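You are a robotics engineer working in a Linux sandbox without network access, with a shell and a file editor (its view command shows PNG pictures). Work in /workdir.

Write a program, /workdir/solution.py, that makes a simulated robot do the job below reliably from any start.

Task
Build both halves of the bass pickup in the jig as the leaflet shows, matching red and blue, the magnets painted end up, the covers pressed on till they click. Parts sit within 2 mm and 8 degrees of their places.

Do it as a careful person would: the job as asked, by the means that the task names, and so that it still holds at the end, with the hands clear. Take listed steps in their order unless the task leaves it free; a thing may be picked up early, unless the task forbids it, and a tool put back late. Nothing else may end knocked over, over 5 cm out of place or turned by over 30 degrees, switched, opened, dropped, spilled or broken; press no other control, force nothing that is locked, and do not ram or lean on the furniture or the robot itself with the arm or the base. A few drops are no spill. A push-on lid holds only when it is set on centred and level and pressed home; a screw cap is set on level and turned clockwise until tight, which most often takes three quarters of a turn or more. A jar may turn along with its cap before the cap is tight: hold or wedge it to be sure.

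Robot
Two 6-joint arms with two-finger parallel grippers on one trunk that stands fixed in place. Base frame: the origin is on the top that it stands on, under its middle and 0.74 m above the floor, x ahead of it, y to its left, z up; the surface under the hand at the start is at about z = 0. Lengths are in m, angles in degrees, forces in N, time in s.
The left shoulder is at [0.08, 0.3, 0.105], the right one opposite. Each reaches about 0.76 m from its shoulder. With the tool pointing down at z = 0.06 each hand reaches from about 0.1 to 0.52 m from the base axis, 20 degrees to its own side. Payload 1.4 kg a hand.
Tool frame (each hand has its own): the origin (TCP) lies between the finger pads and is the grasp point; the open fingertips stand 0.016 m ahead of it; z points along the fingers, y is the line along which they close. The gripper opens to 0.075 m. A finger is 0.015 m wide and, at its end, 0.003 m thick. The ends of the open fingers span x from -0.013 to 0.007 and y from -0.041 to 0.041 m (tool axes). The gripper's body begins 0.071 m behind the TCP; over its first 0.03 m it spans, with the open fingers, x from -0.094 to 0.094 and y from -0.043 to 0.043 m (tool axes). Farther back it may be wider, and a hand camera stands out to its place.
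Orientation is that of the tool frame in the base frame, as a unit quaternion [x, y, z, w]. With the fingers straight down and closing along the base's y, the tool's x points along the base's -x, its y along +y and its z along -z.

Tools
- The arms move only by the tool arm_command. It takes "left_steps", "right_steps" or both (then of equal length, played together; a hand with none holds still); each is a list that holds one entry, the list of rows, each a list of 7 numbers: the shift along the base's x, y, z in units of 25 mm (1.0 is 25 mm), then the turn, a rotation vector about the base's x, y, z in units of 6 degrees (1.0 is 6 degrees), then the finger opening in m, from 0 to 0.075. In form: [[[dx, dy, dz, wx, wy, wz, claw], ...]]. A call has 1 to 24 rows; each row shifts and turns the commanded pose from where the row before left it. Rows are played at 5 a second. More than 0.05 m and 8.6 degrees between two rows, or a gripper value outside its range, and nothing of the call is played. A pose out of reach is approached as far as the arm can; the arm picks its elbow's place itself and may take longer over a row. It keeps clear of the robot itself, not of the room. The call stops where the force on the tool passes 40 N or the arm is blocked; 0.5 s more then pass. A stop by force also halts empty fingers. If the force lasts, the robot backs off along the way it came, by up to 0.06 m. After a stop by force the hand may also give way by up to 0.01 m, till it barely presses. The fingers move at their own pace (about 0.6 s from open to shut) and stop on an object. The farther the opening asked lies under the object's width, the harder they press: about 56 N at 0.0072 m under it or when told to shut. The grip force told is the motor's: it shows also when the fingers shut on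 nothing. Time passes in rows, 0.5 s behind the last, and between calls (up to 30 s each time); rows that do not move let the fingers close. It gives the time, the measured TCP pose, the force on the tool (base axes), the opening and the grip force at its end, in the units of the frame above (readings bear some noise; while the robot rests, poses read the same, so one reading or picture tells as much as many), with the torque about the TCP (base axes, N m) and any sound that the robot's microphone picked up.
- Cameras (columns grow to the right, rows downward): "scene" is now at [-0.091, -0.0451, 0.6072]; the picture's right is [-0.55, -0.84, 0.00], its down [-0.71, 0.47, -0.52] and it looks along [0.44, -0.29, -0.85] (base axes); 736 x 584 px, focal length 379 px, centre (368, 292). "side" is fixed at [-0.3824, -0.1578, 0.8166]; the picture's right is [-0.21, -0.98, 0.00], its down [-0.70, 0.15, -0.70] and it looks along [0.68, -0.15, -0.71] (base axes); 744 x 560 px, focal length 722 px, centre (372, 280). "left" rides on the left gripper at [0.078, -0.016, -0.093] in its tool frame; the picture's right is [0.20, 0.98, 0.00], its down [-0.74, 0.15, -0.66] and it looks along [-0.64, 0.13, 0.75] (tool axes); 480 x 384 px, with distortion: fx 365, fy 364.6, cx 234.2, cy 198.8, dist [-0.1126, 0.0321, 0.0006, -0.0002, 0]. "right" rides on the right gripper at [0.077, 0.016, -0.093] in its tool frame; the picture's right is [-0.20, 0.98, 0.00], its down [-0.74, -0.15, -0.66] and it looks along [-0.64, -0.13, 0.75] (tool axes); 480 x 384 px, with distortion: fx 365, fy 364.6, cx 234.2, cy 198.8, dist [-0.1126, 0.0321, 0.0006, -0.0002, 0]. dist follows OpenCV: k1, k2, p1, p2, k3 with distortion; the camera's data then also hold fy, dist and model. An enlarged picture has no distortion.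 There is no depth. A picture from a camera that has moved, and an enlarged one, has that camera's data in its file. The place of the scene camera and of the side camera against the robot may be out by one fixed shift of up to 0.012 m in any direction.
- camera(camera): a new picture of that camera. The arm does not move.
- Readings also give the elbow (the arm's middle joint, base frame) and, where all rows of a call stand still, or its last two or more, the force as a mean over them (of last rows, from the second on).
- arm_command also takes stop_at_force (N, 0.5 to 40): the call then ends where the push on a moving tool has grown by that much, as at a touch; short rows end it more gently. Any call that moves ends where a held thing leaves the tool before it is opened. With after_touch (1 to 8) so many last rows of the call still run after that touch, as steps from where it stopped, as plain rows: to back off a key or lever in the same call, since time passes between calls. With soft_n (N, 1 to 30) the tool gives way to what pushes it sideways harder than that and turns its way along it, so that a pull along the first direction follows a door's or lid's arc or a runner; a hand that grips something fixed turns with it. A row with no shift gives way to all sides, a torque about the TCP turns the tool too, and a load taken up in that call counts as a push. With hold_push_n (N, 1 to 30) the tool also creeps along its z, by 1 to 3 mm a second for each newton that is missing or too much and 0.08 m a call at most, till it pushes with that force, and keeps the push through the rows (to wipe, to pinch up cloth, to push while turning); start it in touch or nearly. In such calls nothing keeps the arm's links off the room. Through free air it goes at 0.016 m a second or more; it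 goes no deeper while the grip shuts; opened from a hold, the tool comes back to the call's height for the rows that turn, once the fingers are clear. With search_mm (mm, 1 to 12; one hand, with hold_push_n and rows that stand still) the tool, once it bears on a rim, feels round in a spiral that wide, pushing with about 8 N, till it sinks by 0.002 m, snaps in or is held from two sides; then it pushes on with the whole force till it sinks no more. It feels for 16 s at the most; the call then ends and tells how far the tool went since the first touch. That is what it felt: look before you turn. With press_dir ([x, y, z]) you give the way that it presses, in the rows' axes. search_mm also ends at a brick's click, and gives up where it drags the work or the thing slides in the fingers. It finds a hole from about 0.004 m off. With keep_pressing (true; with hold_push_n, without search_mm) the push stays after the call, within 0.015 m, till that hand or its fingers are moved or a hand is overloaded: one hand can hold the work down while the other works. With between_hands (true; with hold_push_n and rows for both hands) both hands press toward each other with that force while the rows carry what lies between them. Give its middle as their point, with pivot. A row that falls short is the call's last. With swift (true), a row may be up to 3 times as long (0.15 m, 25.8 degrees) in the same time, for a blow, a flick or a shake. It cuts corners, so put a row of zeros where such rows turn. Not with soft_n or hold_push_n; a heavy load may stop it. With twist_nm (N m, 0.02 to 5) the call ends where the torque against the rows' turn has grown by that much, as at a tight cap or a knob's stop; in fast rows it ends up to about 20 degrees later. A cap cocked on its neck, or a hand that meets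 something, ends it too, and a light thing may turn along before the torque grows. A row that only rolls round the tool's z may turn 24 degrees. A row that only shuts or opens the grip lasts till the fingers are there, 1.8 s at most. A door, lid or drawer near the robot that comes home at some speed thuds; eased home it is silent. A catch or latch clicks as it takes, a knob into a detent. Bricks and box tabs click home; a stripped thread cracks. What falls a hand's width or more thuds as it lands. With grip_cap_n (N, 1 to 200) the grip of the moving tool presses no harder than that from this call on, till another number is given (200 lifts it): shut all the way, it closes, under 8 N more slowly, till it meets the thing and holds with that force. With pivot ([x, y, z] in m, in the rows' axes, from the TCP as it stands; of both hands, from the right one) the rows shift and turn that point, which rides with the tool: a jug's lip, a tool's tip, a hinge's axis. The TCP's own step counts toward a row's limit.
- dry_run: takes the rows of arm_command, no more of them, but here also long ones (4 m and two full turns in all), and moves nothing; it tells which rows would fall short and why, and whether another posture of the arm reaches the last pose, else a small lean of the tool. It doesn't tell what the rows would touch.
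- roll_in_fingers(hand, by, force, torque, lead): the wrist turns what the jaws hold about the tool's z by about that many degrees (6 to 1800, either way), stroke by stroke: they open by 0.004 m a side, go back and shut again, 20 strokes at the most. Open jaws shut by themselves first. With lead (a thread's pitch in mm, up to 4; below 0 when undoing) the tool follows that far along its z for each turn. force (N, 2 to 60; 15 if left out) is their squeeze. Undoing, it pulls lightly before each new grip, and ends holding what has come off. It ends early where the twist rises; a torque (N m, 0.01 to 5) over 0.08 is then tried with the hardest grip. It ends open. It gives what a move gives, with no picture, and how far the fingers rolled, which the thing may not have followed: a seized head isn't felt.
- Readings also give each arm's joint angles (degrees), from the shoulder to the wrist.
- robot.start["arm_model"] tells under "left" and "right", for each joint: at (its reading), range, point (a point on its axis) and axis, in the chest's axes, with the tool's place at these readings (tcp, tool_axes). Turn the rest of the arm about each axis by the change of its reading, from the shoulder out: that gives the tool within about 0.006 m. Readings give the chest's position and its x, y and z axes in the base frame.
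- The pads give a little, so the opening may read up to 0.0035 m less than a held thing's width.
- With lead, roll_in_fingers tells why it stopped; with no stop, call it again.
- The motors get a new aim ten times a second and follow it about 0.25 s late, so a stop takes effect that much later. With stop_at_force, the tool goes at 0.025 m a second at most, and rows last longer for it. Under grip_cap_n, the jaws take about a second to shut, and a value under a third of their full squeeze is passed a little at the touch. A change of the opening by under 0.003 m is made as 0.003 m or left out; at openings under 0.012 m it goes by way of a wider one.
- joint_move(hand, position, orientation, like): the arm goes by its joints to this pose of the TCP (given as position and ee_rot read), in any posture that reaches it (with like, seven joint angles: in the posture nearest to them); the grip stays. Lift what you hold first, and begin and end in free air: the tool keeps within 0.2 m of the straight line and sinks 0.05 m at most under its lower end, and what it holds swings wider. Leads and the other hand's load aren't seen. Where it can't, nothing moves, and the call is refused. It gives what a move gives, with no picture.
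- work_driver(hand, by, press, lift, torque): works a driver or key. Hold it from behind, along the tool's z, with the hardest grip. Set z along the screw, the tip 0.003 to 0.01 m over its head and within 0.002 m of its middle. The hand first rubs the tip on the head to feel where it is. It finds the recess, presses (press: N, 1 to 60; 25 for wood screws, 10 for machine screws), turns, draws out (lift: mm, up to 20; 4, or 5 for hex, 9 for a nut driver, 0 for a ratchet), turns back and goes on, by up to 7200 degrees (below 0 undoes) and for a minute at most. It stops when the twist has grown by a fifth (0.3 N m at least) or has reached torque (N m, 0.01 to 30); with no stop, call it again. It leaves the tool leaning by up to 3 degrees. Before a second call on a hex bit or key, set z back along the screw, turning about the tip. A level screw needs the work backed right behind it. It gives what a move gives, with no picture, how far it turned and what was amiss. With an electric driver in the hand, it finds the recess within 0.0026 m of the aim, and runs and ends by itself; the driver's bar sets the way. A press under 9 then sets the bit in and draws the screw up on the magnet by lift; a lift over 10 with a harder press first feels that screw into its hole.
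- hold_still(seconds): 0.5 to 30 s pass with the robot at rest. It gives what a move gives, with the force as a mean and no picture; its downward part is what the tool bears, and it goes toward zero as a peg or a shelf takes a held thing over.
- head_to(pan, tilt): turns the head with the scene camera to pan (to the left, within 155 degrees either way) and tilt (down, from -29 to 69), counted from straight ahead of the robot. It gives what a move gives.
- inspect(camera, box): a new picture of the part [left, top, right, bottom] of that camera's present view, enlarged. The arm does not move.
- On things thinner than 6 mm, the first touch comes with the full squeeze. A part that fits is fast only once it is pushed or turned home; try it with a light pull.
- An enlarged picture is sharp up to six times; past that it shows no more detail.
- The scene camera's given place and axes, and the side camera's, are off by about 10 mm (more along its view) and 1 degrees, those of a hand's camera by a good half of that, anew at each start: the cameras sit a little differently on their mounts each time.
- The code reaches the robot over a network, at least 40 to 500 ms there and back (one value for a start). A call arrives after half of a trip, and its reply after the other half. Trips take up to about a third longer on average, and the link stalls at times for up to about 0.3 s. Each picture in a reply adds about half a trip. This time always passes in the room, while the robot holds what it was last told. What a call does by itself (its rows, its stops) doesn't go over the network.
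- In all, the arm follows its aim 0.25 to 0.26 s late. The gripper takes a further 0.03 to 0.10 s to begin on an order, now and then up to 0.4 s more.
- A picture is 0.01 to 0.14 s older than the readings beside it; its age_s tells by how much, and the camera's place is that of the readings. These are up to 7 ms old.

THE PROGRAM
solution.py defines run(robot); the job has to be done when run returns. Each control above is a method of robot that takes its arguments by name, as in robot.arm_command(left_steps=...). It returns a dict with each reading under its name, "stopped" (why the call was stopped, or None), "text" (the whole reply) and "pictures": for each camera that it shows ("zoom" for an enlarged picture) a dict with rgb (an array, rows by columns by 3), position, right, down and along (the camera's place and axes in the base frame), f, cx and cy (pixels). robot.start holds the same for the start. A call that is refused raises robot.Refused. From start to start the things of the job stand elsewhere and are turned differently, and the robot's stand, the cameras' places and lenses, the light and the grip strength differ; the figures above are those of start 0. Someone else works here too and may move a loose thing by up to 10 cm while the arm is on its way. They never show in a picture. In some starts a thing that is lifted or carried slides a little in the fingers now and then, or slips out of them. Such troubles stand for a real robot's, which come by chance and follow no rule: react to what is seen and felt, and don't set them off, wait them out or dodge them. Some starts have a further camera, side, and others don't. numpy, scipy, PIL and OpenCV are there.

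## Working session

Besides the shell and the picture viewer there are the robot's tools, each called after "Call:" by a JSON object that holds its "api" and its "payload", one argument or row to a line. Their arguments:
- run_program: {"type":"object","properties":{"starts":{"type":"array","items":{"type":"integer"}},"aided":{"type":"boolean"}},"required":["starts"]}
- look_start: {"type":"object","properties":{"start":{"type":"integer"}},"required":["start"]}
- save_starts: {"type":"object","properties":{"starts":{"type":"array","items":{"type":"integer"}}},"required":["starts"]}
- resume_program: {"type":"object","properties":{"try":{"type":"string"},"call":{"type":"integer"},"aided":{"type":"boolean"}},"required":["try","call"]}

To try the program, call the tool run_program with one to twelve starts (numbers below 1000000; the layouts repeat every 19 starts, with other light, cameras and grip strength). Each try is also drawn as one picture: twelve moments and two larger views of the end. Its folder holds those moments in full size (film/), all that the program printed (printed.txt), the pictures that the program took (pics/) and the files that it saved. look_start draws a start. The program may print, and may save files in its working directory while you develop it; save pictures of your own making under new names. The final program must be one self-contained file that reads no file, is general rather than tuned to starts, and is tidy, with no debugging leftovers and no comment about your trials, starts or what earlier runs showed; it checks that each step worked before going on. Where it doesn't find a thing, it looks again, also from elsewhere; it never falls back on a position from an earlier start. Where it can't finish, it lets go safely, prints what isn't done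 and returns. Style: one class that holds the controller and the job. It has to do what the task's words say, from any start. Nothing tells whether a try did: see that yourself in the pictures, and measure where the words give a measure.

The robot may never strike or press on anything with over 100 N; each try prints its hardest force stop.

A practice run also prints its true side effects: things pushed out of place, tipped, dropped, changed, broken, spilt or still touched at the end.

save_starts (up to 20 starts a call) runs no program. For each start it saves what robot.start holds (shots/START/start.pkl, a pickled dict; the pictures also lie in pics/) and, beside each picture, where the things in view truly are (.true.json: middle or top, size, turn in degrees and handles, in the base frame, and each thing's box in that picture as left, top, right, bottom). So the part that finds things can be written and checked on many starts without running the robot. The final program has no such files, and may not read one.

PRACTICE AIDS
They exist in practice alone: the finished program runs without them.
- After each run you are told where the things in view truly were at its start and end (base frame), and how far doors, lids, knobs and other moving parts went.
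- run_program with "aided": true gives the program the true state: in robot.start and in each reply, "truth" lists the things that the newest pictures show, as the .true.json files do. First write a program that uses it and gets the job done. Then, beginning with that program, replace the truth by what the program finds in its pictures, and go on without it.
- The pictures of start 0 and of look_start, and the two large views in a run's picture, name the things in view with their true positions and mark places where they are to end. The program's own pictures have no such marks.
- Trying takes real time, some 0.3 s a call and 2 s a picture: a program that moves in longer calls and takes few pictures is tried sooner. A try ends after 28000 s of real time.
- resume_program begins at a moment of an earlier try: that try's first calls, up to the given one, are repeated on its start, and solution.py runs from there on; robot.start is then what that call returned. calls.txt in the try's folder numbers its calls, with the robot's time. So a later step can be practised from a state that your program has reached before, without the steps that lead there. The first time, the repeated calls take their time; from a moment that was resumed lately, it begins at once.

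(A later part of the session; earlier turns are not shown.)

View /workdir/tmp/m0.png

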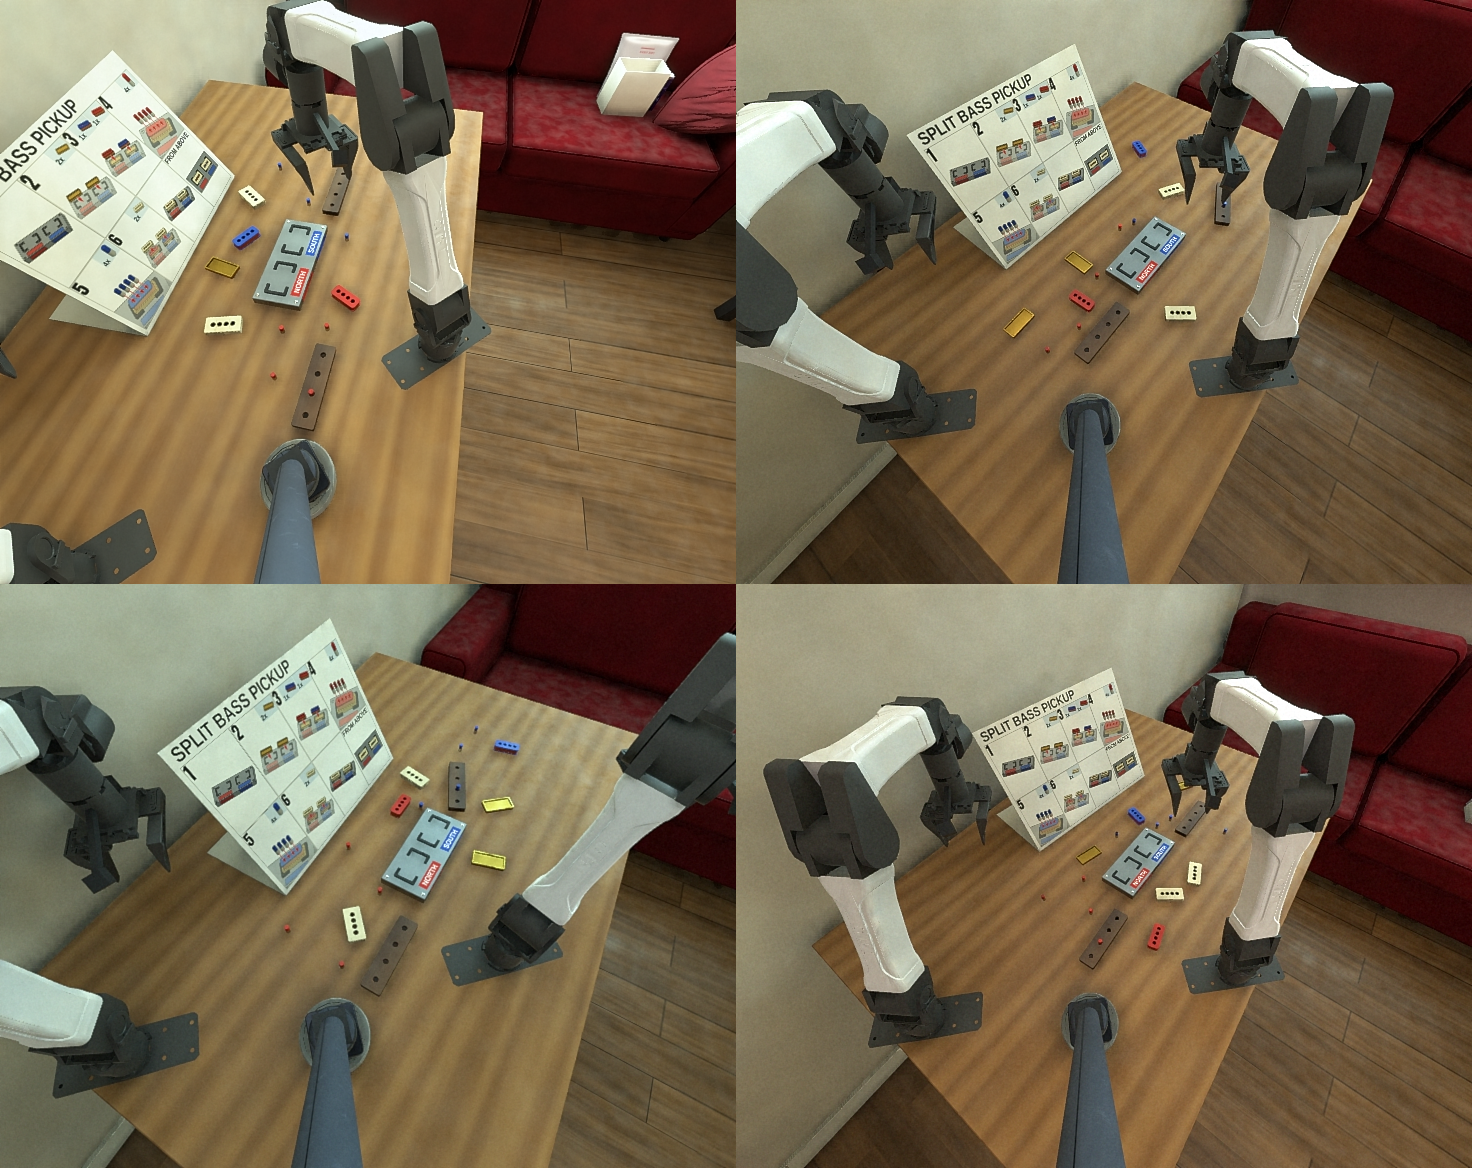

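View /workdir/tmp/m1.png

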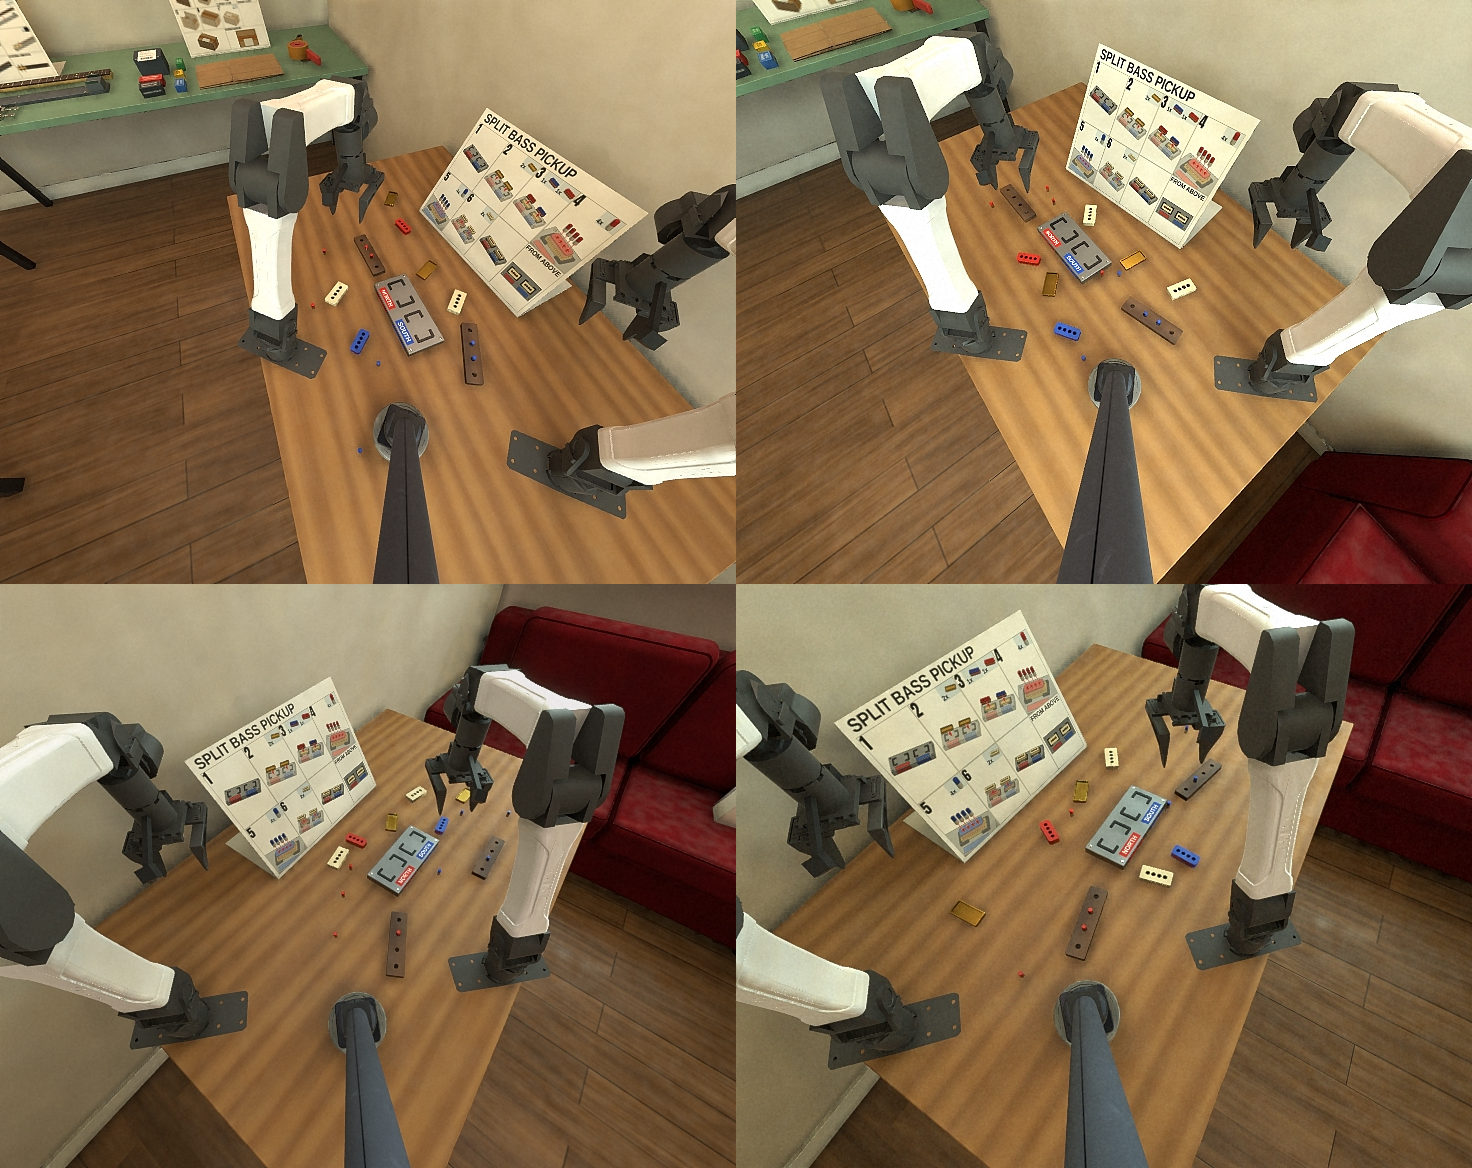

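View /workdir/tmp/m2.png

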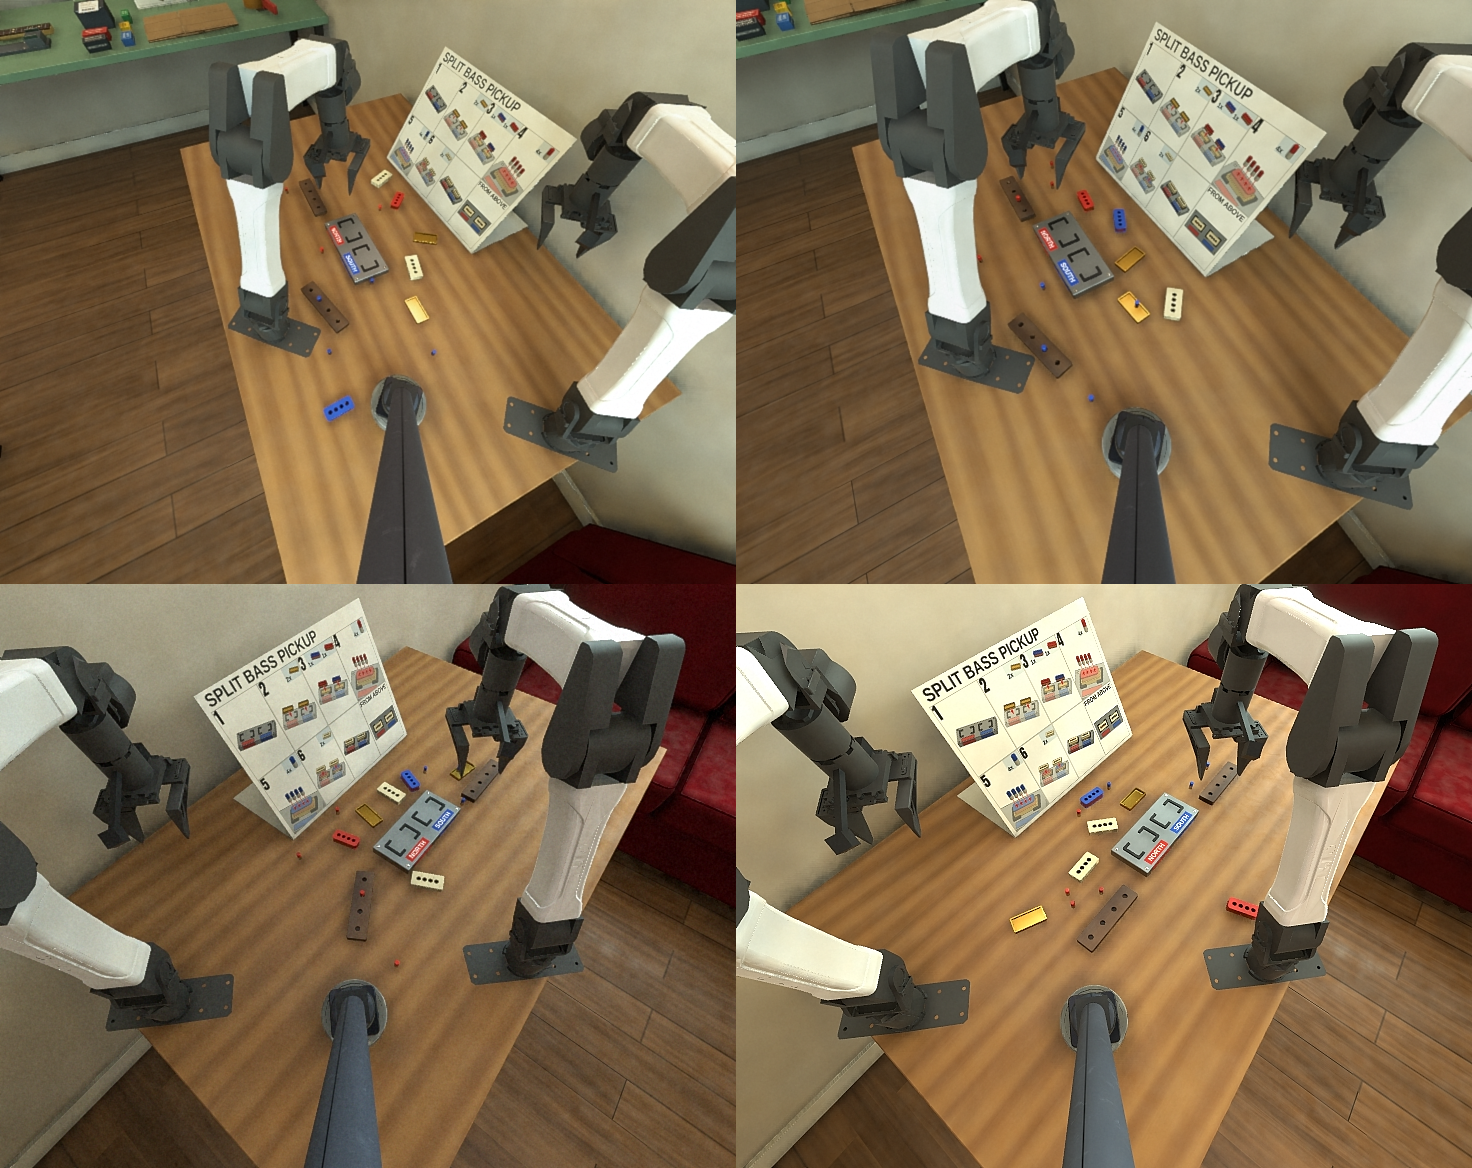

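View /workdir/tmp/m3.png

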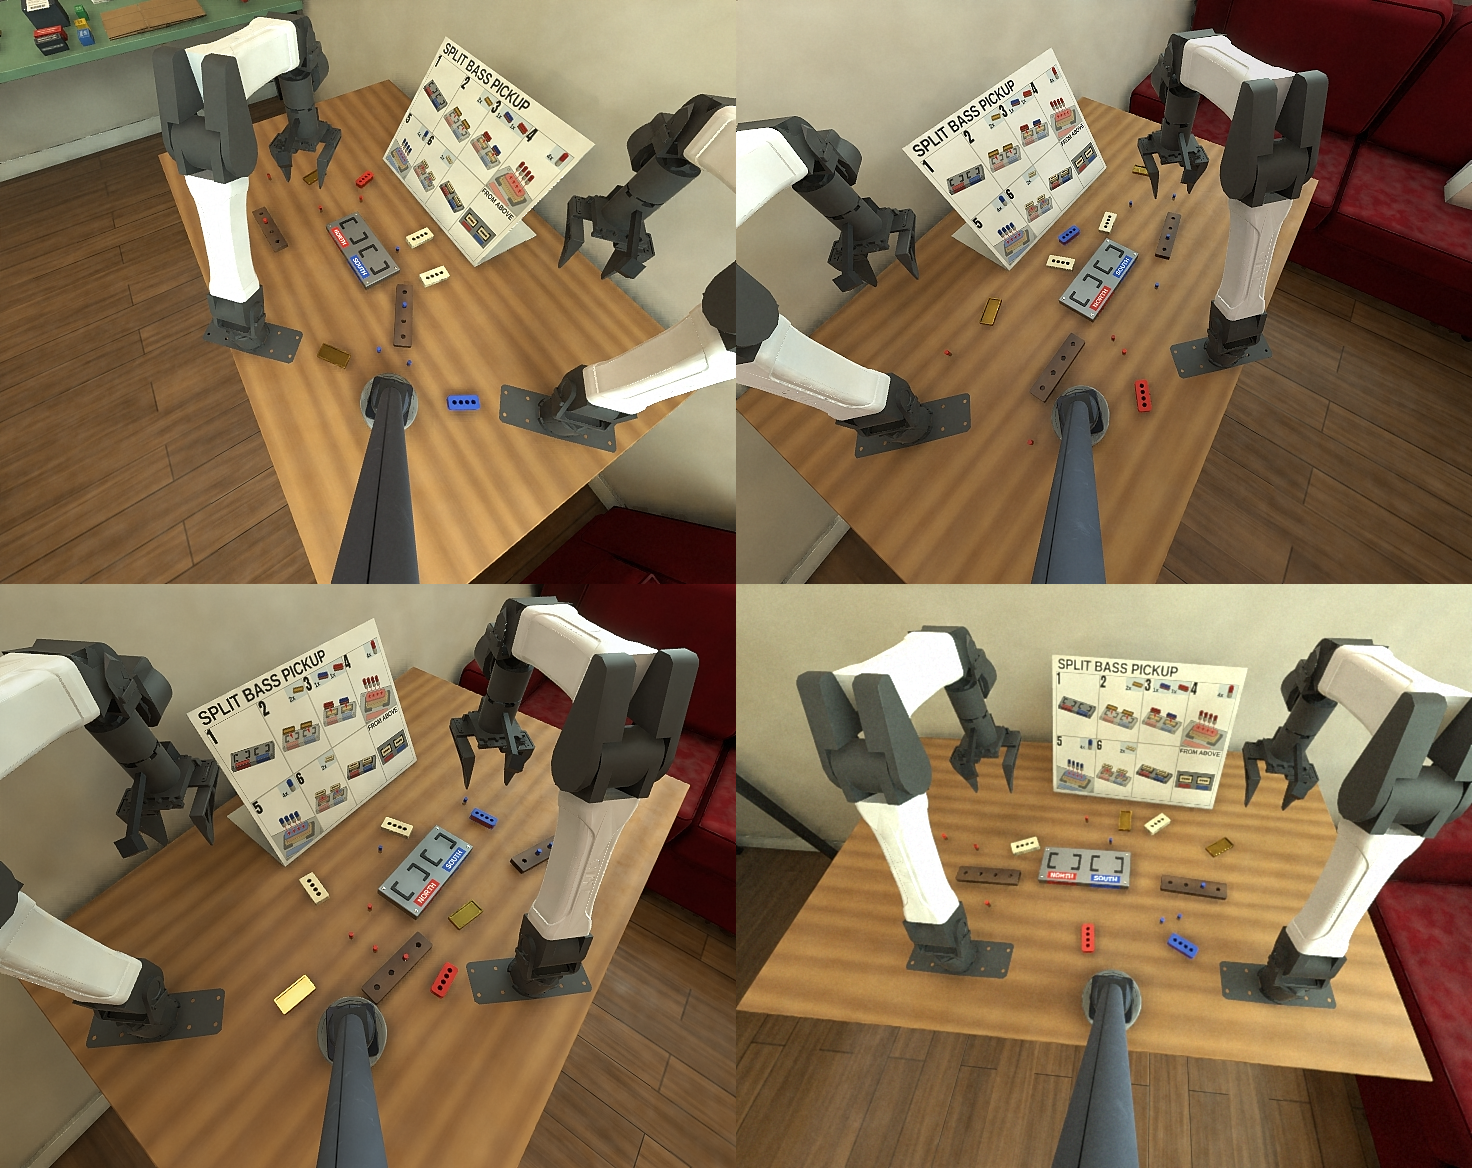

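View /workdir/tmp/m4.png

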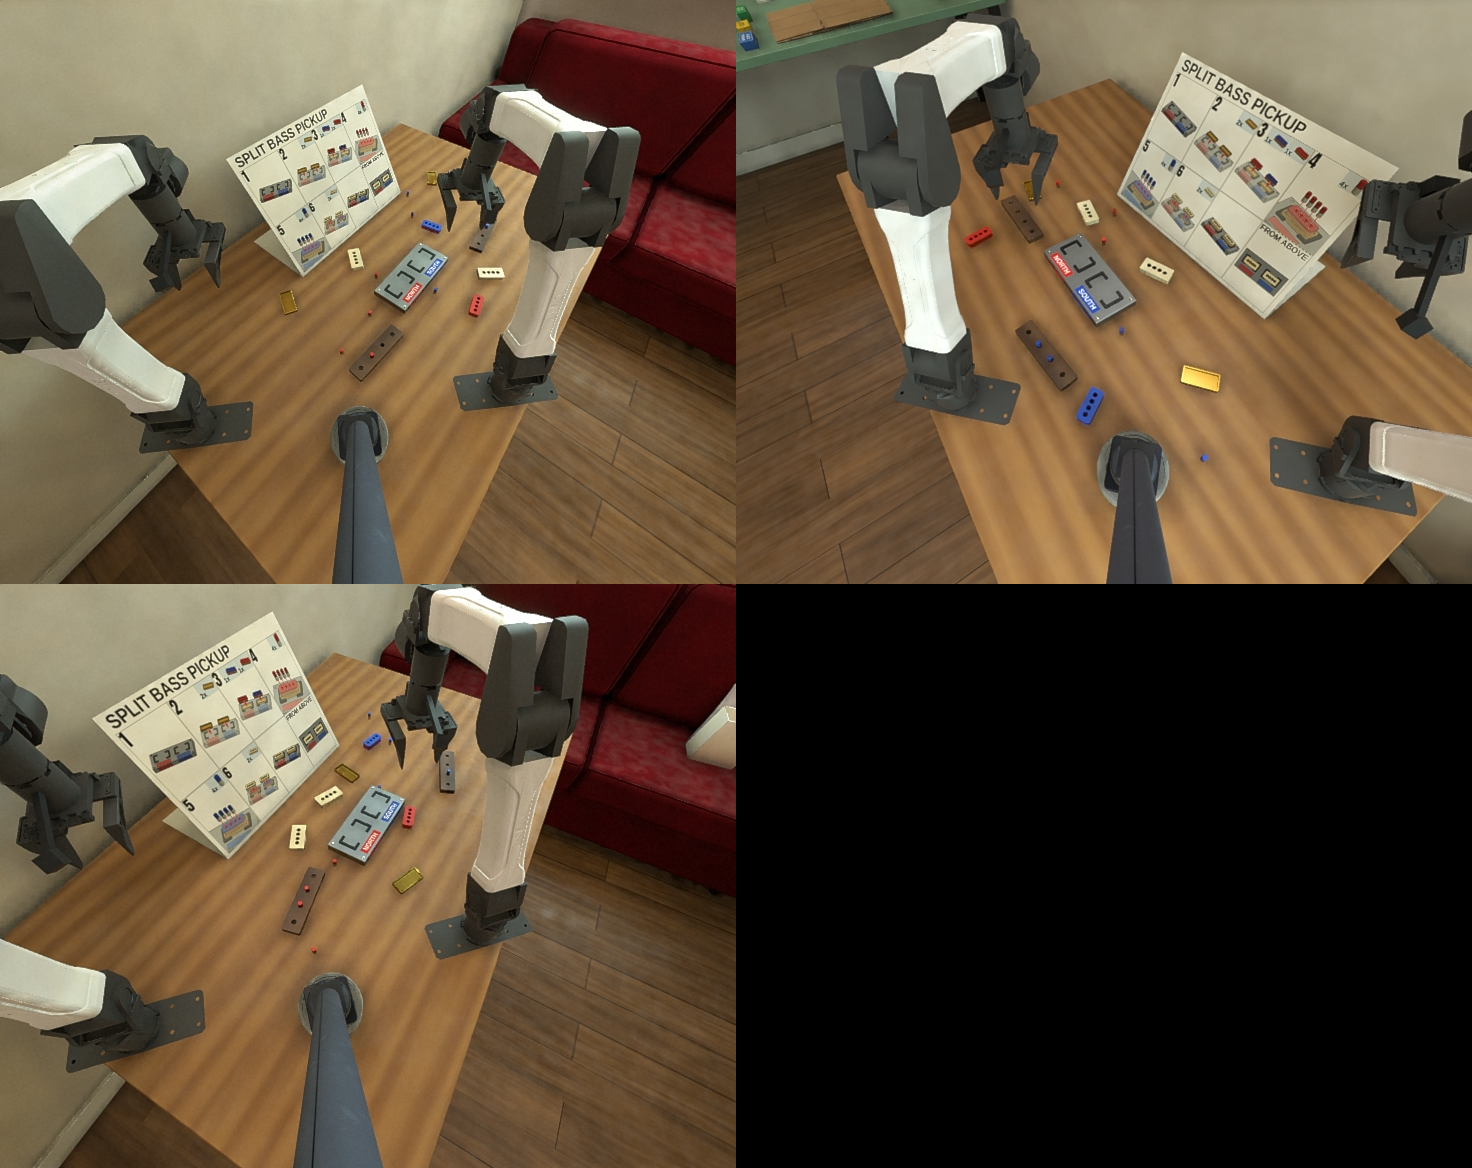

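```bash
cd /workdir; cat > tmp/lst.py <<'E'
import json,numpy as np,cv2
S=700
tiles=[]
allim=np.full((1100,900,3),255,np.uint8)
for i in range(19):
    th=json.load(open(f'shots/{i}/pics/000_scene.true.json'))['things']
    s=''
    for t in th:
        c=t['centre']
        dl=np.hypot(c[0]-.06,c[1]-.3);dr=np.hypot(c[0]-.06,c[1]+.3)
        n=''.join(w[0] for w in t['name'].split())
        s+=f" {n}({c[0]*1000:.0f},{c[1]*1000:.0f},{t['foot_top_z'][0]*1000:.0f}{',T%d'%t['tilt'] if t['tilt'] else ''}|{dl*100:.0f},{dr*100:.0f})"
    print(i,s)
E
python3 tmp/lst.py
cat > solution.py <<'E'
import numpy as np
def run(robot):
    print(robot.start.get('truth'))
    r=robot.inspect(camera='scene',box=[310,60,520,230])
    print(r['text']); print({k:v for k,v in r['pictures']['zoom'].items() if k!='rgb'}, r['pictures']['zoom']['rgb'].shape)
    r=robot.inspect(camera='scene',box=[310,80,420,160])
    r=robot.inspect(camera='scene',box=[405,80,520,170])
    r=robot.inspect(camera='scene',box=[310,145,420,225])
    r=robot.inspect(camera='scene',box=[395,150,505,230])
    r=robot.inspect(camera='scene',box=[290,240,410,320])
    print(r['text']); print({k:v for k,v in r['pictures']['zoom'].items() if k!='rgb'}, r['pictures']['zoom']['rgb'].shape)
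    r=robot.inspect(camera='left',box=[0,0,480,384])
    print(r['text']); print({k:v for k,v in r['pictures']['zoom'].items() if k!='rgb'}, r['pictures']['zoom']['rgb'].shape)
    r=robot.arm_command(left_steps=[[[0,0,1,0,0,0,0.03]]])
    print({k:v for k,v in r.items() if k not in('pictures','truth')}, list(r['pictures']))
    r=robot.dry_run(left_steps=[[[0,-10,0,0,0,0,0.03],[0,-20,0,0,0,0,0.03]]])
    print({k:v for k,v in r.items() if k not in('pictures','truth')}, list(r['pictures']))
    r=robot.hold_still(seconds=0.5)
    print({k:v for k,v in r.items() if k not in('pictures','truth')}, list(r['pictures']))
    print([a for a in dir(robot) if not a.startswith('_')])
E
```

```text
0  bp(421,-49,0|50,44) rc(226,-214,0|54,19) rm(162,-35,0|35,28) rm(101,-73,6|38,23) rm(192,-154,0|47,20) rm(231,-85,0|42,27) bp(436,-515,0|90,43) bc(463,-119,0|58,44) bm(481,-275,0|71,42) bm(348,-292,0|66,29) bm(621,-275,0|80,56) bm(564,-418,0|88,52) pc(298,-3,0|39,38) pc(567,-178,0|70,52) mh(479,-349,0|77,42) pl(571,41,0|57,61)
1  bp(217,123,0|24,45) rc(249,-9,0|36,35) rm(149,67,0|25,38) rm(190,2,0|33,33) rm(306,-48,0|43,35) rm(437,-120,0|56,42) bp(351,-12,0|43,41) bc(723,-222,0|84,67) bm(451,-157,0|60,42) bm(471,-390,6|80,42) bm(503,-401,6|83,45) bm(601,-345,0|84,54) pc(194,-209,0|53,16) pc(546,-274,0|75,49) mh(487,-396,0|82,44) pl(565,63,0|56,62)
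2  bp(236,-354,0|68,18) rc(410,-230,0|64,36) rm(105,-32,0|34,27) rm(191,45,0|29,37) rm(221,-130,0|46,23) rm(335,-98,0|48,34) bp(363,-434,0|79,33) bc(523,-532,0|95,52) bm(397,-271,0|66,34) bm(421,-363,6|75,37) bm(547,-423,0|87,50) bm(597,-485,0|95,57) pc(171,-69,0|39,26) pc(483,-286,0|72,42) pl(477,-42,0|54,49) mh(436,-369,0|77,38)
3  bp(396,-47,0|48,42) rc(151,-162,0|47,17) rm(283,73,0|32,43) rm(154,-40,6|35,28) rm(231,-31,0|37,32) rm(321,-25,0|42,38) bp(616,-362,0|86,56) bc(510,-195,0|67,46) bm(447,-129,0|58,42) bm(463,-243,0|68,41) bm(415,-419,0|80,37) bm(485,-287,0|72,43) pc(249,-219,0|55,21) pc(296,-295,0|64,24) mh(479,-349,0|77,42) pl(629,-33,0|66,63)
4  bp(626,249,0|57,79) rc(521,173,0|48,66) rm(342,339,0|28,70) rm(396,236,6|34,63) rm(373,212,6|33,60) rm(179,285,0|12,60) bp(399,62,0|41,50) bc(142,144,0|18,45) bm(110,86,0|22,39) bm(232,-89,6|43,27) bm(199,-99,6|42,24) bm(-56,57,0|27,38) pc(331,-34,0|43,38) pc(236,249,0|18,58) mh(385,224,0|33,62) mh(216,-94,0|42,26)
5  bp(307,-11,0|40,38) rc(273,243,0|22,58) rm(431,386,0|38,78) rm(509,249,0|45,71) rm(463,221,0|41,66) rm(255,59,0|31,41) bp(214,176,0|20,50) bc(102,114,0|19,42) bm(260,19,0|34,38) bm(162,-50,6|36,27) bm(146,-80,6|39,24) pc(433,116,0|42,56) pc(240,-129,0|47,25) mh(450,320,0|39,73) mh(154,-65,0|38,25) pl(556,-11,0|59,57)
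6  bp(485,-165,0|63,45) rc(431,-58,0|52,44) rm(178,23,0|30,34) rm(347,-32,0|44,39) rm(157,-109,6|42,21) rm(273,-5,0|37,36) bp(560,-404,0|86,51) bc(449,-298,0|71,39) bm(300,-244,0|59,25) bm(316,-374,6|72,27) bm(486,-368,0|79,43) bm(463,-498,0|89,45) pc(383,-6,0|44,44) pc(584,-260,0|77,53) mh(328,-385,0|74,28) mh(141,-105,0|41,21)
7  bp(235,176,0|21,51) rc(379,-5,0|44,43) rm(94,94,0|21,40) rm(146,-28,6|34,29) rm(175,-46,6|36,28) rm(417,-61,0|51,43) bp(478,-95,0|58,47) bc(248,-260,0|59,19) bm(384,-273,0|66,33) bm(434,-354,6|75,38) bm(627,-335,0|85,57) bm(610,-402,0|89,56) pc(220,-189,0|51,19) pc(562,-190,0|70,51) mh(443,-368,0|77,39) pl(559,79,0|55,63)
8  bp(419,53,0|44,50) rc(519,161,0|48,65) rm(444,469,0|42,86) rm(336,464,0|32,81) rm(474,197,0|43,65) rm(286,286,0|23,63) bp(211,19,0|32,35) bc(-43,102,0|22,41) bm(244,138,0|25,48) bm(155,232,6|12,54) bm(125,-41,0|35,27) pc(590,232,0|53,75) pc(319,57,0|36,44) mh(450,391,0|40,79) mh(146,218,0|12,53) pl(623,27,0|63,65)
9  bp(343,91,0|35,48) rc(474,229,0|42,67) rm(499,319,0|44,76) rm(566,345,0|51,82) rm(429,373,6|38,77) rm(257,387,0|22,71) bp(236,59,0|30,40) bc(437,138,0|41,58) bm(230,239,0|18,57) bm(239,53,3|31,40) bm(108,188,6|12,49) bm(50,85,0|22,39) pc(293,486,0|30,82) pc(263,-13,0|37,35) mh(441,385,0|39,78) pl(554,29,0|56,59)
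10  bp(409,-72,0|51,42) rc(348,-16,0|43,40) rm(75,-79,0|38,22) rm(317,83,0|34,46) rm(212,-35,6|37,31) rm(425,-4,0|48,47) bp(518,-311,0|76,46) bc(497,-179,0|65,45) bm(417,-284,0|68,36) bm(517,-300,3|75,46) bm(525,-221,0|70,47) pc(229,-165,0|49,22) pc(465,-130,0|59,44) mh(479,-349,0|77,42) pl(580,15,0|59,61) mh(195,-31,0|36,30)
11  bp(189,101,0|24,42) rc(161,-294,0|60,10) rm(234,26,0|32,37) rm(206,18,0|32,35) rm(228,-38,0|38,31) rm(425,-12,0|48,46) bp(456,-138,0|59,43) bc(469,-45,0|54,48) bm(497,-88,0|58,49) bm(475,-277,0|71,42) bm(533,-332,0|79,47) bm(610,-343,0|85,55) pc(288,-10,0|38,37) pc(385,-59,0|48,40) mh(479,-349,0|77,42) mh(175,-45,0|36,28)
12  bp(532,334,0|47,79) rc(550,195,0|50,70) rm(491,450,0|46,87) rm(338,390,6|29,74) rm(417,275,0|36,68) rm(477,185,0|43,64) bp(63,125,0|18,43) bc(39,-132,0|43,17) bm(342,58,0|37,46) bm(201,12,6|32,34) bm(85,-22,0|32,28) bm(96,41,0|26,34) pc(394,14,0|44,46) pc(295,-38,0|41,35) mh(326,378,0|28,73) mh(185,9,0|32,33)
13  bp(257,151,0|25,49) rc(12,-119,0|42,19) rm(-19,95,0|22,40) rm(180,238,0|14,55) rm(134,-93,0|40,22) rm(101,-107,0|41,20) bp(606,-301,0|81,55) bc(422,-52,0|50,44) bm(232,-217,0|54,19) bm(352,-284,6|65,29) bm(485,-228,0|68,43) bm(483,-347,0|77,43) pc(345,-18,0|43,40) pc(440,-154,0|59,41) mh(367,-292,0|67,31) pl(568,18,0|58,60)
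14  bp(71,87,0|21,39) rc(68,-157,0|46,14) rm(132,-50,0|36,26) rm(211,-50,0|38,29) rm(109,-98,6|40,21) rm(161,-11,0|33,31) bp(182,-223,0|54,14) bc(400,-318,0|71,34) bm(339,-85,0|48,35) bm(295,-398,6|74,25) bm(309,-429,6|77,28) bm(451,-289,0|71,39) pc(264,50,0|32,41) pc(394,-128,0|54,38) mh(302,-413,0|75,27) pl(531,12,0|55,56)
15  bp(430,-2,0|48,48) rc(116,55,0|25,36) rm(339,431,0|31,78) rm(315,345,0|26,69) rm(171,275,0|11,59) rm(422,94,0|42,54) bp(366,-229,0|61,31) bc(116,-130,0|43,18) bm(358,29,0|40,44) bm(164,-90,0|40,23) bm(249,-177,6|51,23) bm(175,-126,0|44,21) pc(330,231,0|28,60) pc(424,-81,0|53,42) mh(242,295,0|18,62) mh(250,-160,0|50,24)
16  bp(316,138,0|30,51) rc(250,-301,0|63,19) rm(173,21,0|30,34) rm(154,-42,6|35,27) rm(258,-50,0|40,32) rm(364,-80,0|49,38) bp(735,-313,0|91,68) bc(517,-258,0|72,46) bm(568,-213,0|72,52) bm(662,-219,0|79,61) pc(426,-34,0|50,45) pc(338,-367,0|72,29) mh(476,-396,0|81,43) mh(165,-55,0|37,27) pl(601,18,0|61,63)
17  bp(543,326,0|48,79) rc(379,390,0|33,76) rm(568,271,0|51,76) rm(505,124,0|48,61) rm(419,130,0|40,56) bp(164,-89,0|40,24) bc(82,80,0|22,38) bm(221,55,0|29,39) bm(164,190,6|15,50) bm(142,164,6|16,47) bm(40,-102,0|40,20) pc(497,182,0|45,65) pc(370,12,0|42,44) mh(450,320,0|39,73) pl(509,-94,0|60,49) mh(153,177,0|15,49)
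18  bp(194,-205,0|52,16) rc(346,-264,0|63,29) rm(103,7,0|30,31) rm(194,13,6|32,34) rm(222,-6,6|35,34) rm(272,-72,0|43,31) bp(523,-166,0|66,48) bc(616,-261,0|79,56) bm(446,-226,0|65,39) bm(446,-404,6|80,40) bm(720,-285,0|88,66) bm(601,-306,0|81,54) pc(455,-104,0|57,44) pc(357,-13,0|43,41) mh(462,-411,0|82,42) mh(208,4,0|33,34)
```

Call:
{"api": "run_program", "payload": {
  "starts": [15],
  "aided": true
}}

```text
start 15: the program ran to its end; ended at 6 s after 10 calls; force stops 0; side effects: none; picture: runs/002_start15/film.png
truly, at the start (base frame, m): base plate middle [0.43, -0.002, 0.004], turned 179.0 degrees; red coil middle [0.116, 0.055, 0.007], turned -173.0 degrees; red magnet middle [0.339, 0.431, 0.009], turned 79.0 degrees; red magnet middle [0.315, 0.345, 0.009], turned 68.0 degrees; red magnet middle [0.171, 0.275, 0.009], turned 54.0 degrees; red magnet middle [0.422, 0.094, 0.009], turned -175.0 degrees; base plate middle [0.366, -0.229, 0.004], turned -54.0 degrees; blue coil middle [0.116, -0.13, 0.007], turned 60.0 degrees; blue magnet middle [0.358, 0.029, 0.009], turned 124.0 degrees; blue magnet middle [0.164, -0.09, 0.009], turned -49.0 degrees; blue magnet middle [0.249, -0.177, 0.015], turned -95.0 degrees; blue magnet middle [0.175, -0.126, 0.009], turned 157.0 degrees; pickup cover middle [0.33, 0.231, 0.006], turned -65.0 degrees; pickup cover middle [0.424, -0.081, 0.006], turned 135.0 degrees; magnet holder middle [0.242, 0.295, 0.006], turned -90.0 degrees; magnet holder middle [0.25, -0.16, 0.006], turned -95.0 degrees
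truly, at the end (base frame, m): base plate middle [0.43, -0.002, 0.004], turned 179.0 degrees; red coil middle [0.116, 0.055, 0.007], turned -173.0 degrees; red magnet middle [0.339, 0.431, 0.009], turned 79.0 degrees; red magnet middle [0.315, 0.345, 0.009], turned 68.0 degrees; red magnet middle [0.171, 0.275, 0.009], turned 54.0 degrees; red magnet middle [0.422, 0.094, 0.009], turned -175.0 degrees; base plate middle [0.366, -0.229, 0.004], turned -54.0 degrees; blue coil middle [0.116, -0.13, 0.007], turned 60.0 degrees; blue magnet middle [0.358, 0.029, 0.009], turned 124.0 degrees; blue magnet middle [0.164, -0.09, 0.009], turned -49.0 degrees; blue magnet middle [0.249, -0.177, 0.015], turned -95.0 degrees; blue magnet middle [0.175, -0.126, 0.009], turned 157.0 degrees; pickup cover middle [0.33, 0.231, 0.006], turned -65.0 degrees; pickup cover middle [0.424, -0.081, 0.006], turned 135.0 degrees; magnet holder middle [0.242, 0.295, 0.006], turned -90.0 degrees; magnet holder middle [0.25, -0.16, 0.006], turned -95.0 degrees
'right_gripper_force': 0.0, 'right_joint angles': [0.6, 25.5, 0.0, 74.0, 80.9, 89.0, 1.0], 'right_elbow': [0.1942, -0.2988, 0.3431], "left joints allow a turn about the tool's z of": [120.0, -120.0], 'chest position': [0.0, 0.0001, 0.105], 'chest axes': [[1.0, 0.0, 0.0], [0.0, 1.0, 0.0], [0.0, 0.0, 1.0]], 'head pan, tilt': [4.1, 59.6]} []
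{'stopped': None, 'text': 'left hand would fall short: row 1, 2 (row 1: joint 4 at its end (1 is at the shoulder); short by 0.151 m and 0.0 degrees; no clear posture reaches the last pose from here)', 'left hand would fall short': 'row 1, 2 (row 1: joint 4 at its end (1 is at the shoulder); short by 0.151 m and 0.0 degrees; no clear posture reaches the last pose from here)'} []
{'stopped': None, 'text': 't: 5.8\nleft_position: [0.3977, 0.2924, 0.1487]\nleft_ee_rot: [-0.004, 1.0, -0.009, 0.003]\nleft_contact_force: [-2.1, 0.2, -1.0]\nleft_mean force: [-2.22, -0.13, -1.4]\nleft_ft_torque: [0.01, 0.0, 0.0]\nleft_finger_gap: 0.0301\nleft_gripper_force: 0.0\nleft_joint angles: [0.7, 25.2, 0.0, 68.1, 86.4, 89.0, 1.1]\nleft_elbow: [0.1921, 0.2981, 0.3439]\nright_position: [0.3994, -0.2929, 0.1223]\nright_ee_rot: [0.003, 1.0, 0.008, -0.004]\nright_contact_force: [-0.4, -0.5, -0.3]\nright_mean force: [0.26, 0.17, 0.0]\nright_ft_torque: [-0.03, -0.03, -0.03]\nright_finger_gap: 0.0749\nright_gripper_force: 0.0\nright_joint angles: [0.6, 25.5, 0.0, 74.0, 80.9, 89.0, 1.0]\nright_elbow: [0.1942, -0.2988, 0.3431]\nchest position: [0.0, 0.0001, 0.105]\nchest axes: [[1.0, 0.0, 0.0], [0.0, 1.0, 0.0], [0.0, 0.0, 1.0]]\nhead pan, tilt: [4.1, 59.6]', 't': 5.8, 'left_position': [0.3977, 0.2924, 0.1487], 'left_ee_rot': [-0.004, 1.0, -0.009, 0.003], 'left_contact_force': [-2.1, 0.2, -1.0], 'left_mean force': [-2.22, -0.13, -1.4], 'left_ft_torque': [0.01, 0.0, 0.0], 'left_finger_gap': 0.0301, 'left_gripper_force': 0.0, 'left_joint angles': [0.7, 25.2, 0.0, 68.1, 86.4, 89.0, 1.1], 'left_elbow': [0.1921, 0.2981, 0.3439], 'right_position': [0.3994, -0.2929, 0.1223], 'right_ee_rot': [0.003, 1.0, 0.008, -0.004], 'right_contact_force': [-0.4, -0.5, -0.3], 'right_mean force': [0.26, 0.17, 0.0], 'right_ft_torque':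 [-0.03, -0.03, -0.03], 'right_finger_gap': 0.0749, 'right_gripper_force': 0.0, 'right_joint angles': [0.6, 25.5, 0.0, 74.0, 80.9, 89.0, 1.0], 'right_elbow': [0.1942, -0.2988, 0.3431], 'chest position': [0.0, 0.0001, 0.105], 'chest axes': [[1.0, 0.0, 0.0], [0.0, 1.0, 0.0], [0.0, 0.0, 1.0]], 'head pan, tilt': [4.1, 59.6]} []
['Refused', 'start']
```

```bash
cd /workdir; ls -R runs/002_start15; cut -c1-1500 runs/002_start15/printed.txt; cat runs/002_start15/calls.txt
```

```text
runs/002_start15:
calls.txt
film
film.png
pics
printed.txt
solution.py

runs/002_start15/film:
00_0s.png
01_0s.png
02_0s.png
03_6s.png
04_6s.png
05_6s.png
06_6s.png
07_6s.png
08_6s.png
09_6s.png
10_6s.png
11_6s.png

runs/002_start15/pics:
000_left.json
000_left.png
000_right.json
000_right.png
000_scene.json
000_scene.png
000_side.json
000_side.png
001_zoom.json
001_zoom.png
002_zoom.json
002_zoom.png
003_zoom.json
003_zoom.png
004_zoom.json
004_zoom.png
005_zoom.json
005_zoom.png
006_zoom.json
006_zoom.png
007_zoom.json
007_zoom.png
[{'name': 'base plate', 'centre': [0.43, -0.002, 0.004], 'size': [0.062, 0.03, 0.008], 'yaw': 179.0, 'tilt': 0, 'foot_top_z': [0.0, 0.008]}, {'name': 'red coil', 'centre': [0.116, 0.055, 0.007], 'size': [0.056, 0.024, 0.014], 'yaw': -173.0, 'tilt': 0, 'foot_top_z': [0.0, 0.014]}, {'name': 'red magnet', 'centre': [0.339, 0.431, 0.009], 'size': [0.008, 0.008, 0.019], 'yaw': 79.0, 'tilt': 0, 'foot_top_z': [0.0, 0.019]}, {'name': 'red magnet', 'centre': [0.315, 0.345, 0.009], 'size': [0.008, 0.008, 0.019], 'yaw': 68.0, 'tilt': 0, 'foot_top_z': [0.0, 0.019]}, {'name': 'red magnet', 'centre': [0.171, 0.275, 0.009], 'size': [0.008, 0.008, 0.019], 'yaw': 54.0, 'tilt': 0, 'foot_top_z': [0.0, 0.019]}, {'name': 'red magnet', 'centre': [0.422, 0.094, 0.009], 'size': [0.008, 0.008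, 0.019], 'yaw': -175.0, 'tilt': 0, 'foot_top_z': [0.0, 0.019]}, {'name': 'base plate', 'centre': [0.366, -0.229, 0.004], 'size': [0.062, 0.03, 0.008], 'yaw': -54.0, 'tilt': 0, 'foot_top_z': [0.0, 0.008]}, {'name': 'blue coil', 'centre': [0.116, -0.13, 0.007], 'size': [0.056, 0.024, 0.014], 'yaw': 60.0, 'tilt': 0, 'foot_top_z': [0.0, 0.014]}, {'name': 'blue magnet', 'centre': [0.358, 0.029, 0.009], 'size': [0.008, 0.008, 0.019], 'yaw': 124.0, 'tilt': 0, 'foot_top_z': [0.0, 0.019]}, {'name': 'blue magnet', 'centre': [0.164, -0.09, 0.009], 'size': [0.008, 0.008, 0.019], 'yaw': -49.0, 'tilt': 0, 'foot_top_z': [0.0, 0.019]}, {'name': 'blue magnet', 'centre': [0.249, -0.177, 0.015], 'size': [0.008, 0.008, 0.019], 'yaw
3.44 times; it has an f, cx and cy of its own
{'position': array([-0.0793,  0.0058,  0.6057]), 'right': array([ 0.0716, -0.9974,  0.    ]), 'down': array([-0.8599, -0.0617, -0.5067]), 'along': array([ 0.5054,  0.0363, -0.8621]), 'f': 1045.3, 'cx': 206.5, 'cy': 797.0, 'age_s': 0.024} (584, 736, 3)
6.13 times; it has an f, cx and cy of its own
{'position': array([-0.0793,  0.0058,  0.6057]), 'right': array([ 0.0716, -0.9974,  0.    ]), 'down': array([-0.8599, -0.0617, -0.5067]), 'along': array([ 0.5054,  0.0363, -0.8621]), 'f': 1866.2, 'cx': 478.4, 'cy': 365.6, 'age_s': 0.02} (584, 736, 3)
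0.93 times; it has an f, cx and cy of its own
{'position': array([0.3228, 0.2771, 0.2183]), 'right': array([-0.2116,  0.9772, -0.0144]), 'down': array([0.7394, 0.1697, 0.6515]), 'along': array([ 0.6391,  0.1272, -0.7585]), 'f': 338.0, 'cx': 233.6, 'cy': 199.4, 'age_s': 0.026} (384, 480, 3)
{'stopped': None, 'text': "t: 4.2\nleft_position: [0.4003, 0.2922, 0.1484]\nleft_ee_rot: [-0.004, 1.0, -0.009, 0.008]\nleft_contact_force: [-1.5, 0.6, -3.0]\nleft_ft_torque: [0.03, -0.03, 0.0]\nleft_finger_gap: 0.0301\nleft_gripper_force: 0.1\nleft_joint angles: [0.7, 25.2, 0.0, 68.2, 85.7, 89.0, 1.1]\nleft_elbow: [0.1921, 0.2981, 0.3439]\nright_position: [0.3994, -0.2929, 0.1223]\nright_ee_rot: [0.003, 1.0, 0.008, -0.004]\nright_contact_force: [0.1, 0.1, 0.1]\nright_ft_torque: [-0.02, -0.03, -0.02]\nright_finger_gap: 0.0749\nright_gripper_force: 0.0\nright_joint angles: [0.6, 25.5, 0.0, 74.0, 80.9, 89.0, 1.0]\nright_elbow: [0.1942, -0.2988, 0.3431]\nleft joints allow a turn about the tool's z of: [120.0, -120.0]\nchest position: [0.0, 0.0001, 0.105]\nchest axes: [[1.0, 0.0, 0.0], [0.0, 1.0, 0.0], [0.0, 0.0, 1.0]]\nhead pan, tilt: [4.1, 59.6]", 't': 4.2, 'left_position': [0.4003, 0.2922, 0.1484], 'left_ee_rot': [-0.004, 1.0, -0.009, 0.008], 'left_contact_force': [-1.5, 0.6, -3.0], 'left_ft_torque': [0.03, -0.03, 0.0], 'left_finger_gap': 0.0301, 'left_gripper_force': 0.1, 'left_joint angles': [0.7, 25.2, 0.0, 68.2, 85.7, 89.0, 1.1], 'left_elbow': [0.1921, 0.2981, 0.3439], 'right_position': [0.3994, -0.2929, 0.1223], 'right_ee_rot': [0.003, 1.0, 0.008, -0.004], 'right_contact_force': [0.1, 0.1, 0.1], 'right_ft_torque': [-0.02, -0.03, -0.02], 'right_finger_gap': 0.0749, 'right_gripper_force': 0.0, 'right_joint angles': [0.6, 25.5, 0.0, 74.0, 80.9, 89.0, 1.0], 'right_elbow': [0.1
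{'stopped': None, 'text': 'left hand would fall short: row 1, 2 (row 1: joint 4 at its end (1 is at the shoulder); short by 0.151 m and 0.0 degrees; no clear posture reaches the last pose from here)', 'left hand would fall short': 'row 1, 2 (row 1: joint 4 at its end (1 is at the shoulder); short by 0.151 m and 0.0 degrees; no clear posture reaches the last pose from here)'} []
{'stopped': None, 'text': 't: 5.8\nleft_position: [0.3977, 0.2924, 0.1487]\nleft_ee_rot: [-0.004, 1.0, -0.009, 0.003]\nleft_contact_force: [-2.1, 0.2, -1.0]\nleft_mean force: [-2.22, -0.13, -1.4]\nleft_ft_torque: [0.01, 0.0, 0.0]\nleft_finger_gap: 0.0301\nleft_gripper_force: 0.0\nleft_joint angles: [0.7, 25.2, 0.0, 68.1, 86.4, 89.0, 1.1]\nleft_elbow: [0.1921, 0.2981, 0.3439]\nright_position: [0.3994, -0.2929, 0.1223]\nright_ee_rot: [0.003, 1.0, 0.008, -0.004]\nright_contact_force: [-0.4, -0.5, -0.3]\nright_mean force: [0.26, 0.17, 0.0]\nright_ft_torque: [-0.03, -0.03, -0.03]\nright_finger_gap: 0.0749\nright_gripper_force: 0.0\nright_joint angles: [0.6, 25.5, 0.0, 74.0, 80.9, 89.0, 1.0]\nright_elbow: [0.1942, -0.2988, 0.3431]\nchest position: [0.0, 0.0001, 0.105]\nchest axes: [[1.0, 0.0, 0.0], [0.0, 1.0, 0.0], [0.0, 0.0, 1.0]]\nhead pan, tilt: [4.1, 59.6]', 't': 5.8, 'left_position': [0.3977, 0.2924, 0.1487], 'left_ee_rot': [-0.004, 1.0, -0.009, 0.003], 'left_contact_force': [-2.1, 0.2, -1.0], 'left_mean force': [-2.22, -0.13, -1.4], 'left_ft_torque': [0.01, 0.0, 0.0], 'left_finger_gap': 0.0301, 'left_gripper_force': 0.0, 'left_joint angles': [0.7, 25.2, 0.0, 68.1, 86.4, 89.0, 1.1], 'left_elbow': [0.1921, 0.2981, 0.3439], 'right_position': [0.3994, -0.2929, 0.1223], 'right_ee_rot': [0.003, 1.0, 0.008, -0.004], 'right_contact_force': [-0.4, -0.5, -0.3], 'right_mean force': [0.26, 0.17, 0.0], 'right_ft_torque':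 [-0.03, -0.03, -0.03], 'right_finger_gap': 0.0749, 'right_gripper_fo
['Refused', 'start']
1 0.2 s inspect
2 0.7 s inspect
3 1.1 s inspect
4 1.6 s inspect
5 2.1 s inspect
6 2.5 s inspect
7 3.0 s inspect
8 4.2 s arm_command
9 4.5 s dry_run
10 5.8 s hold_still
```

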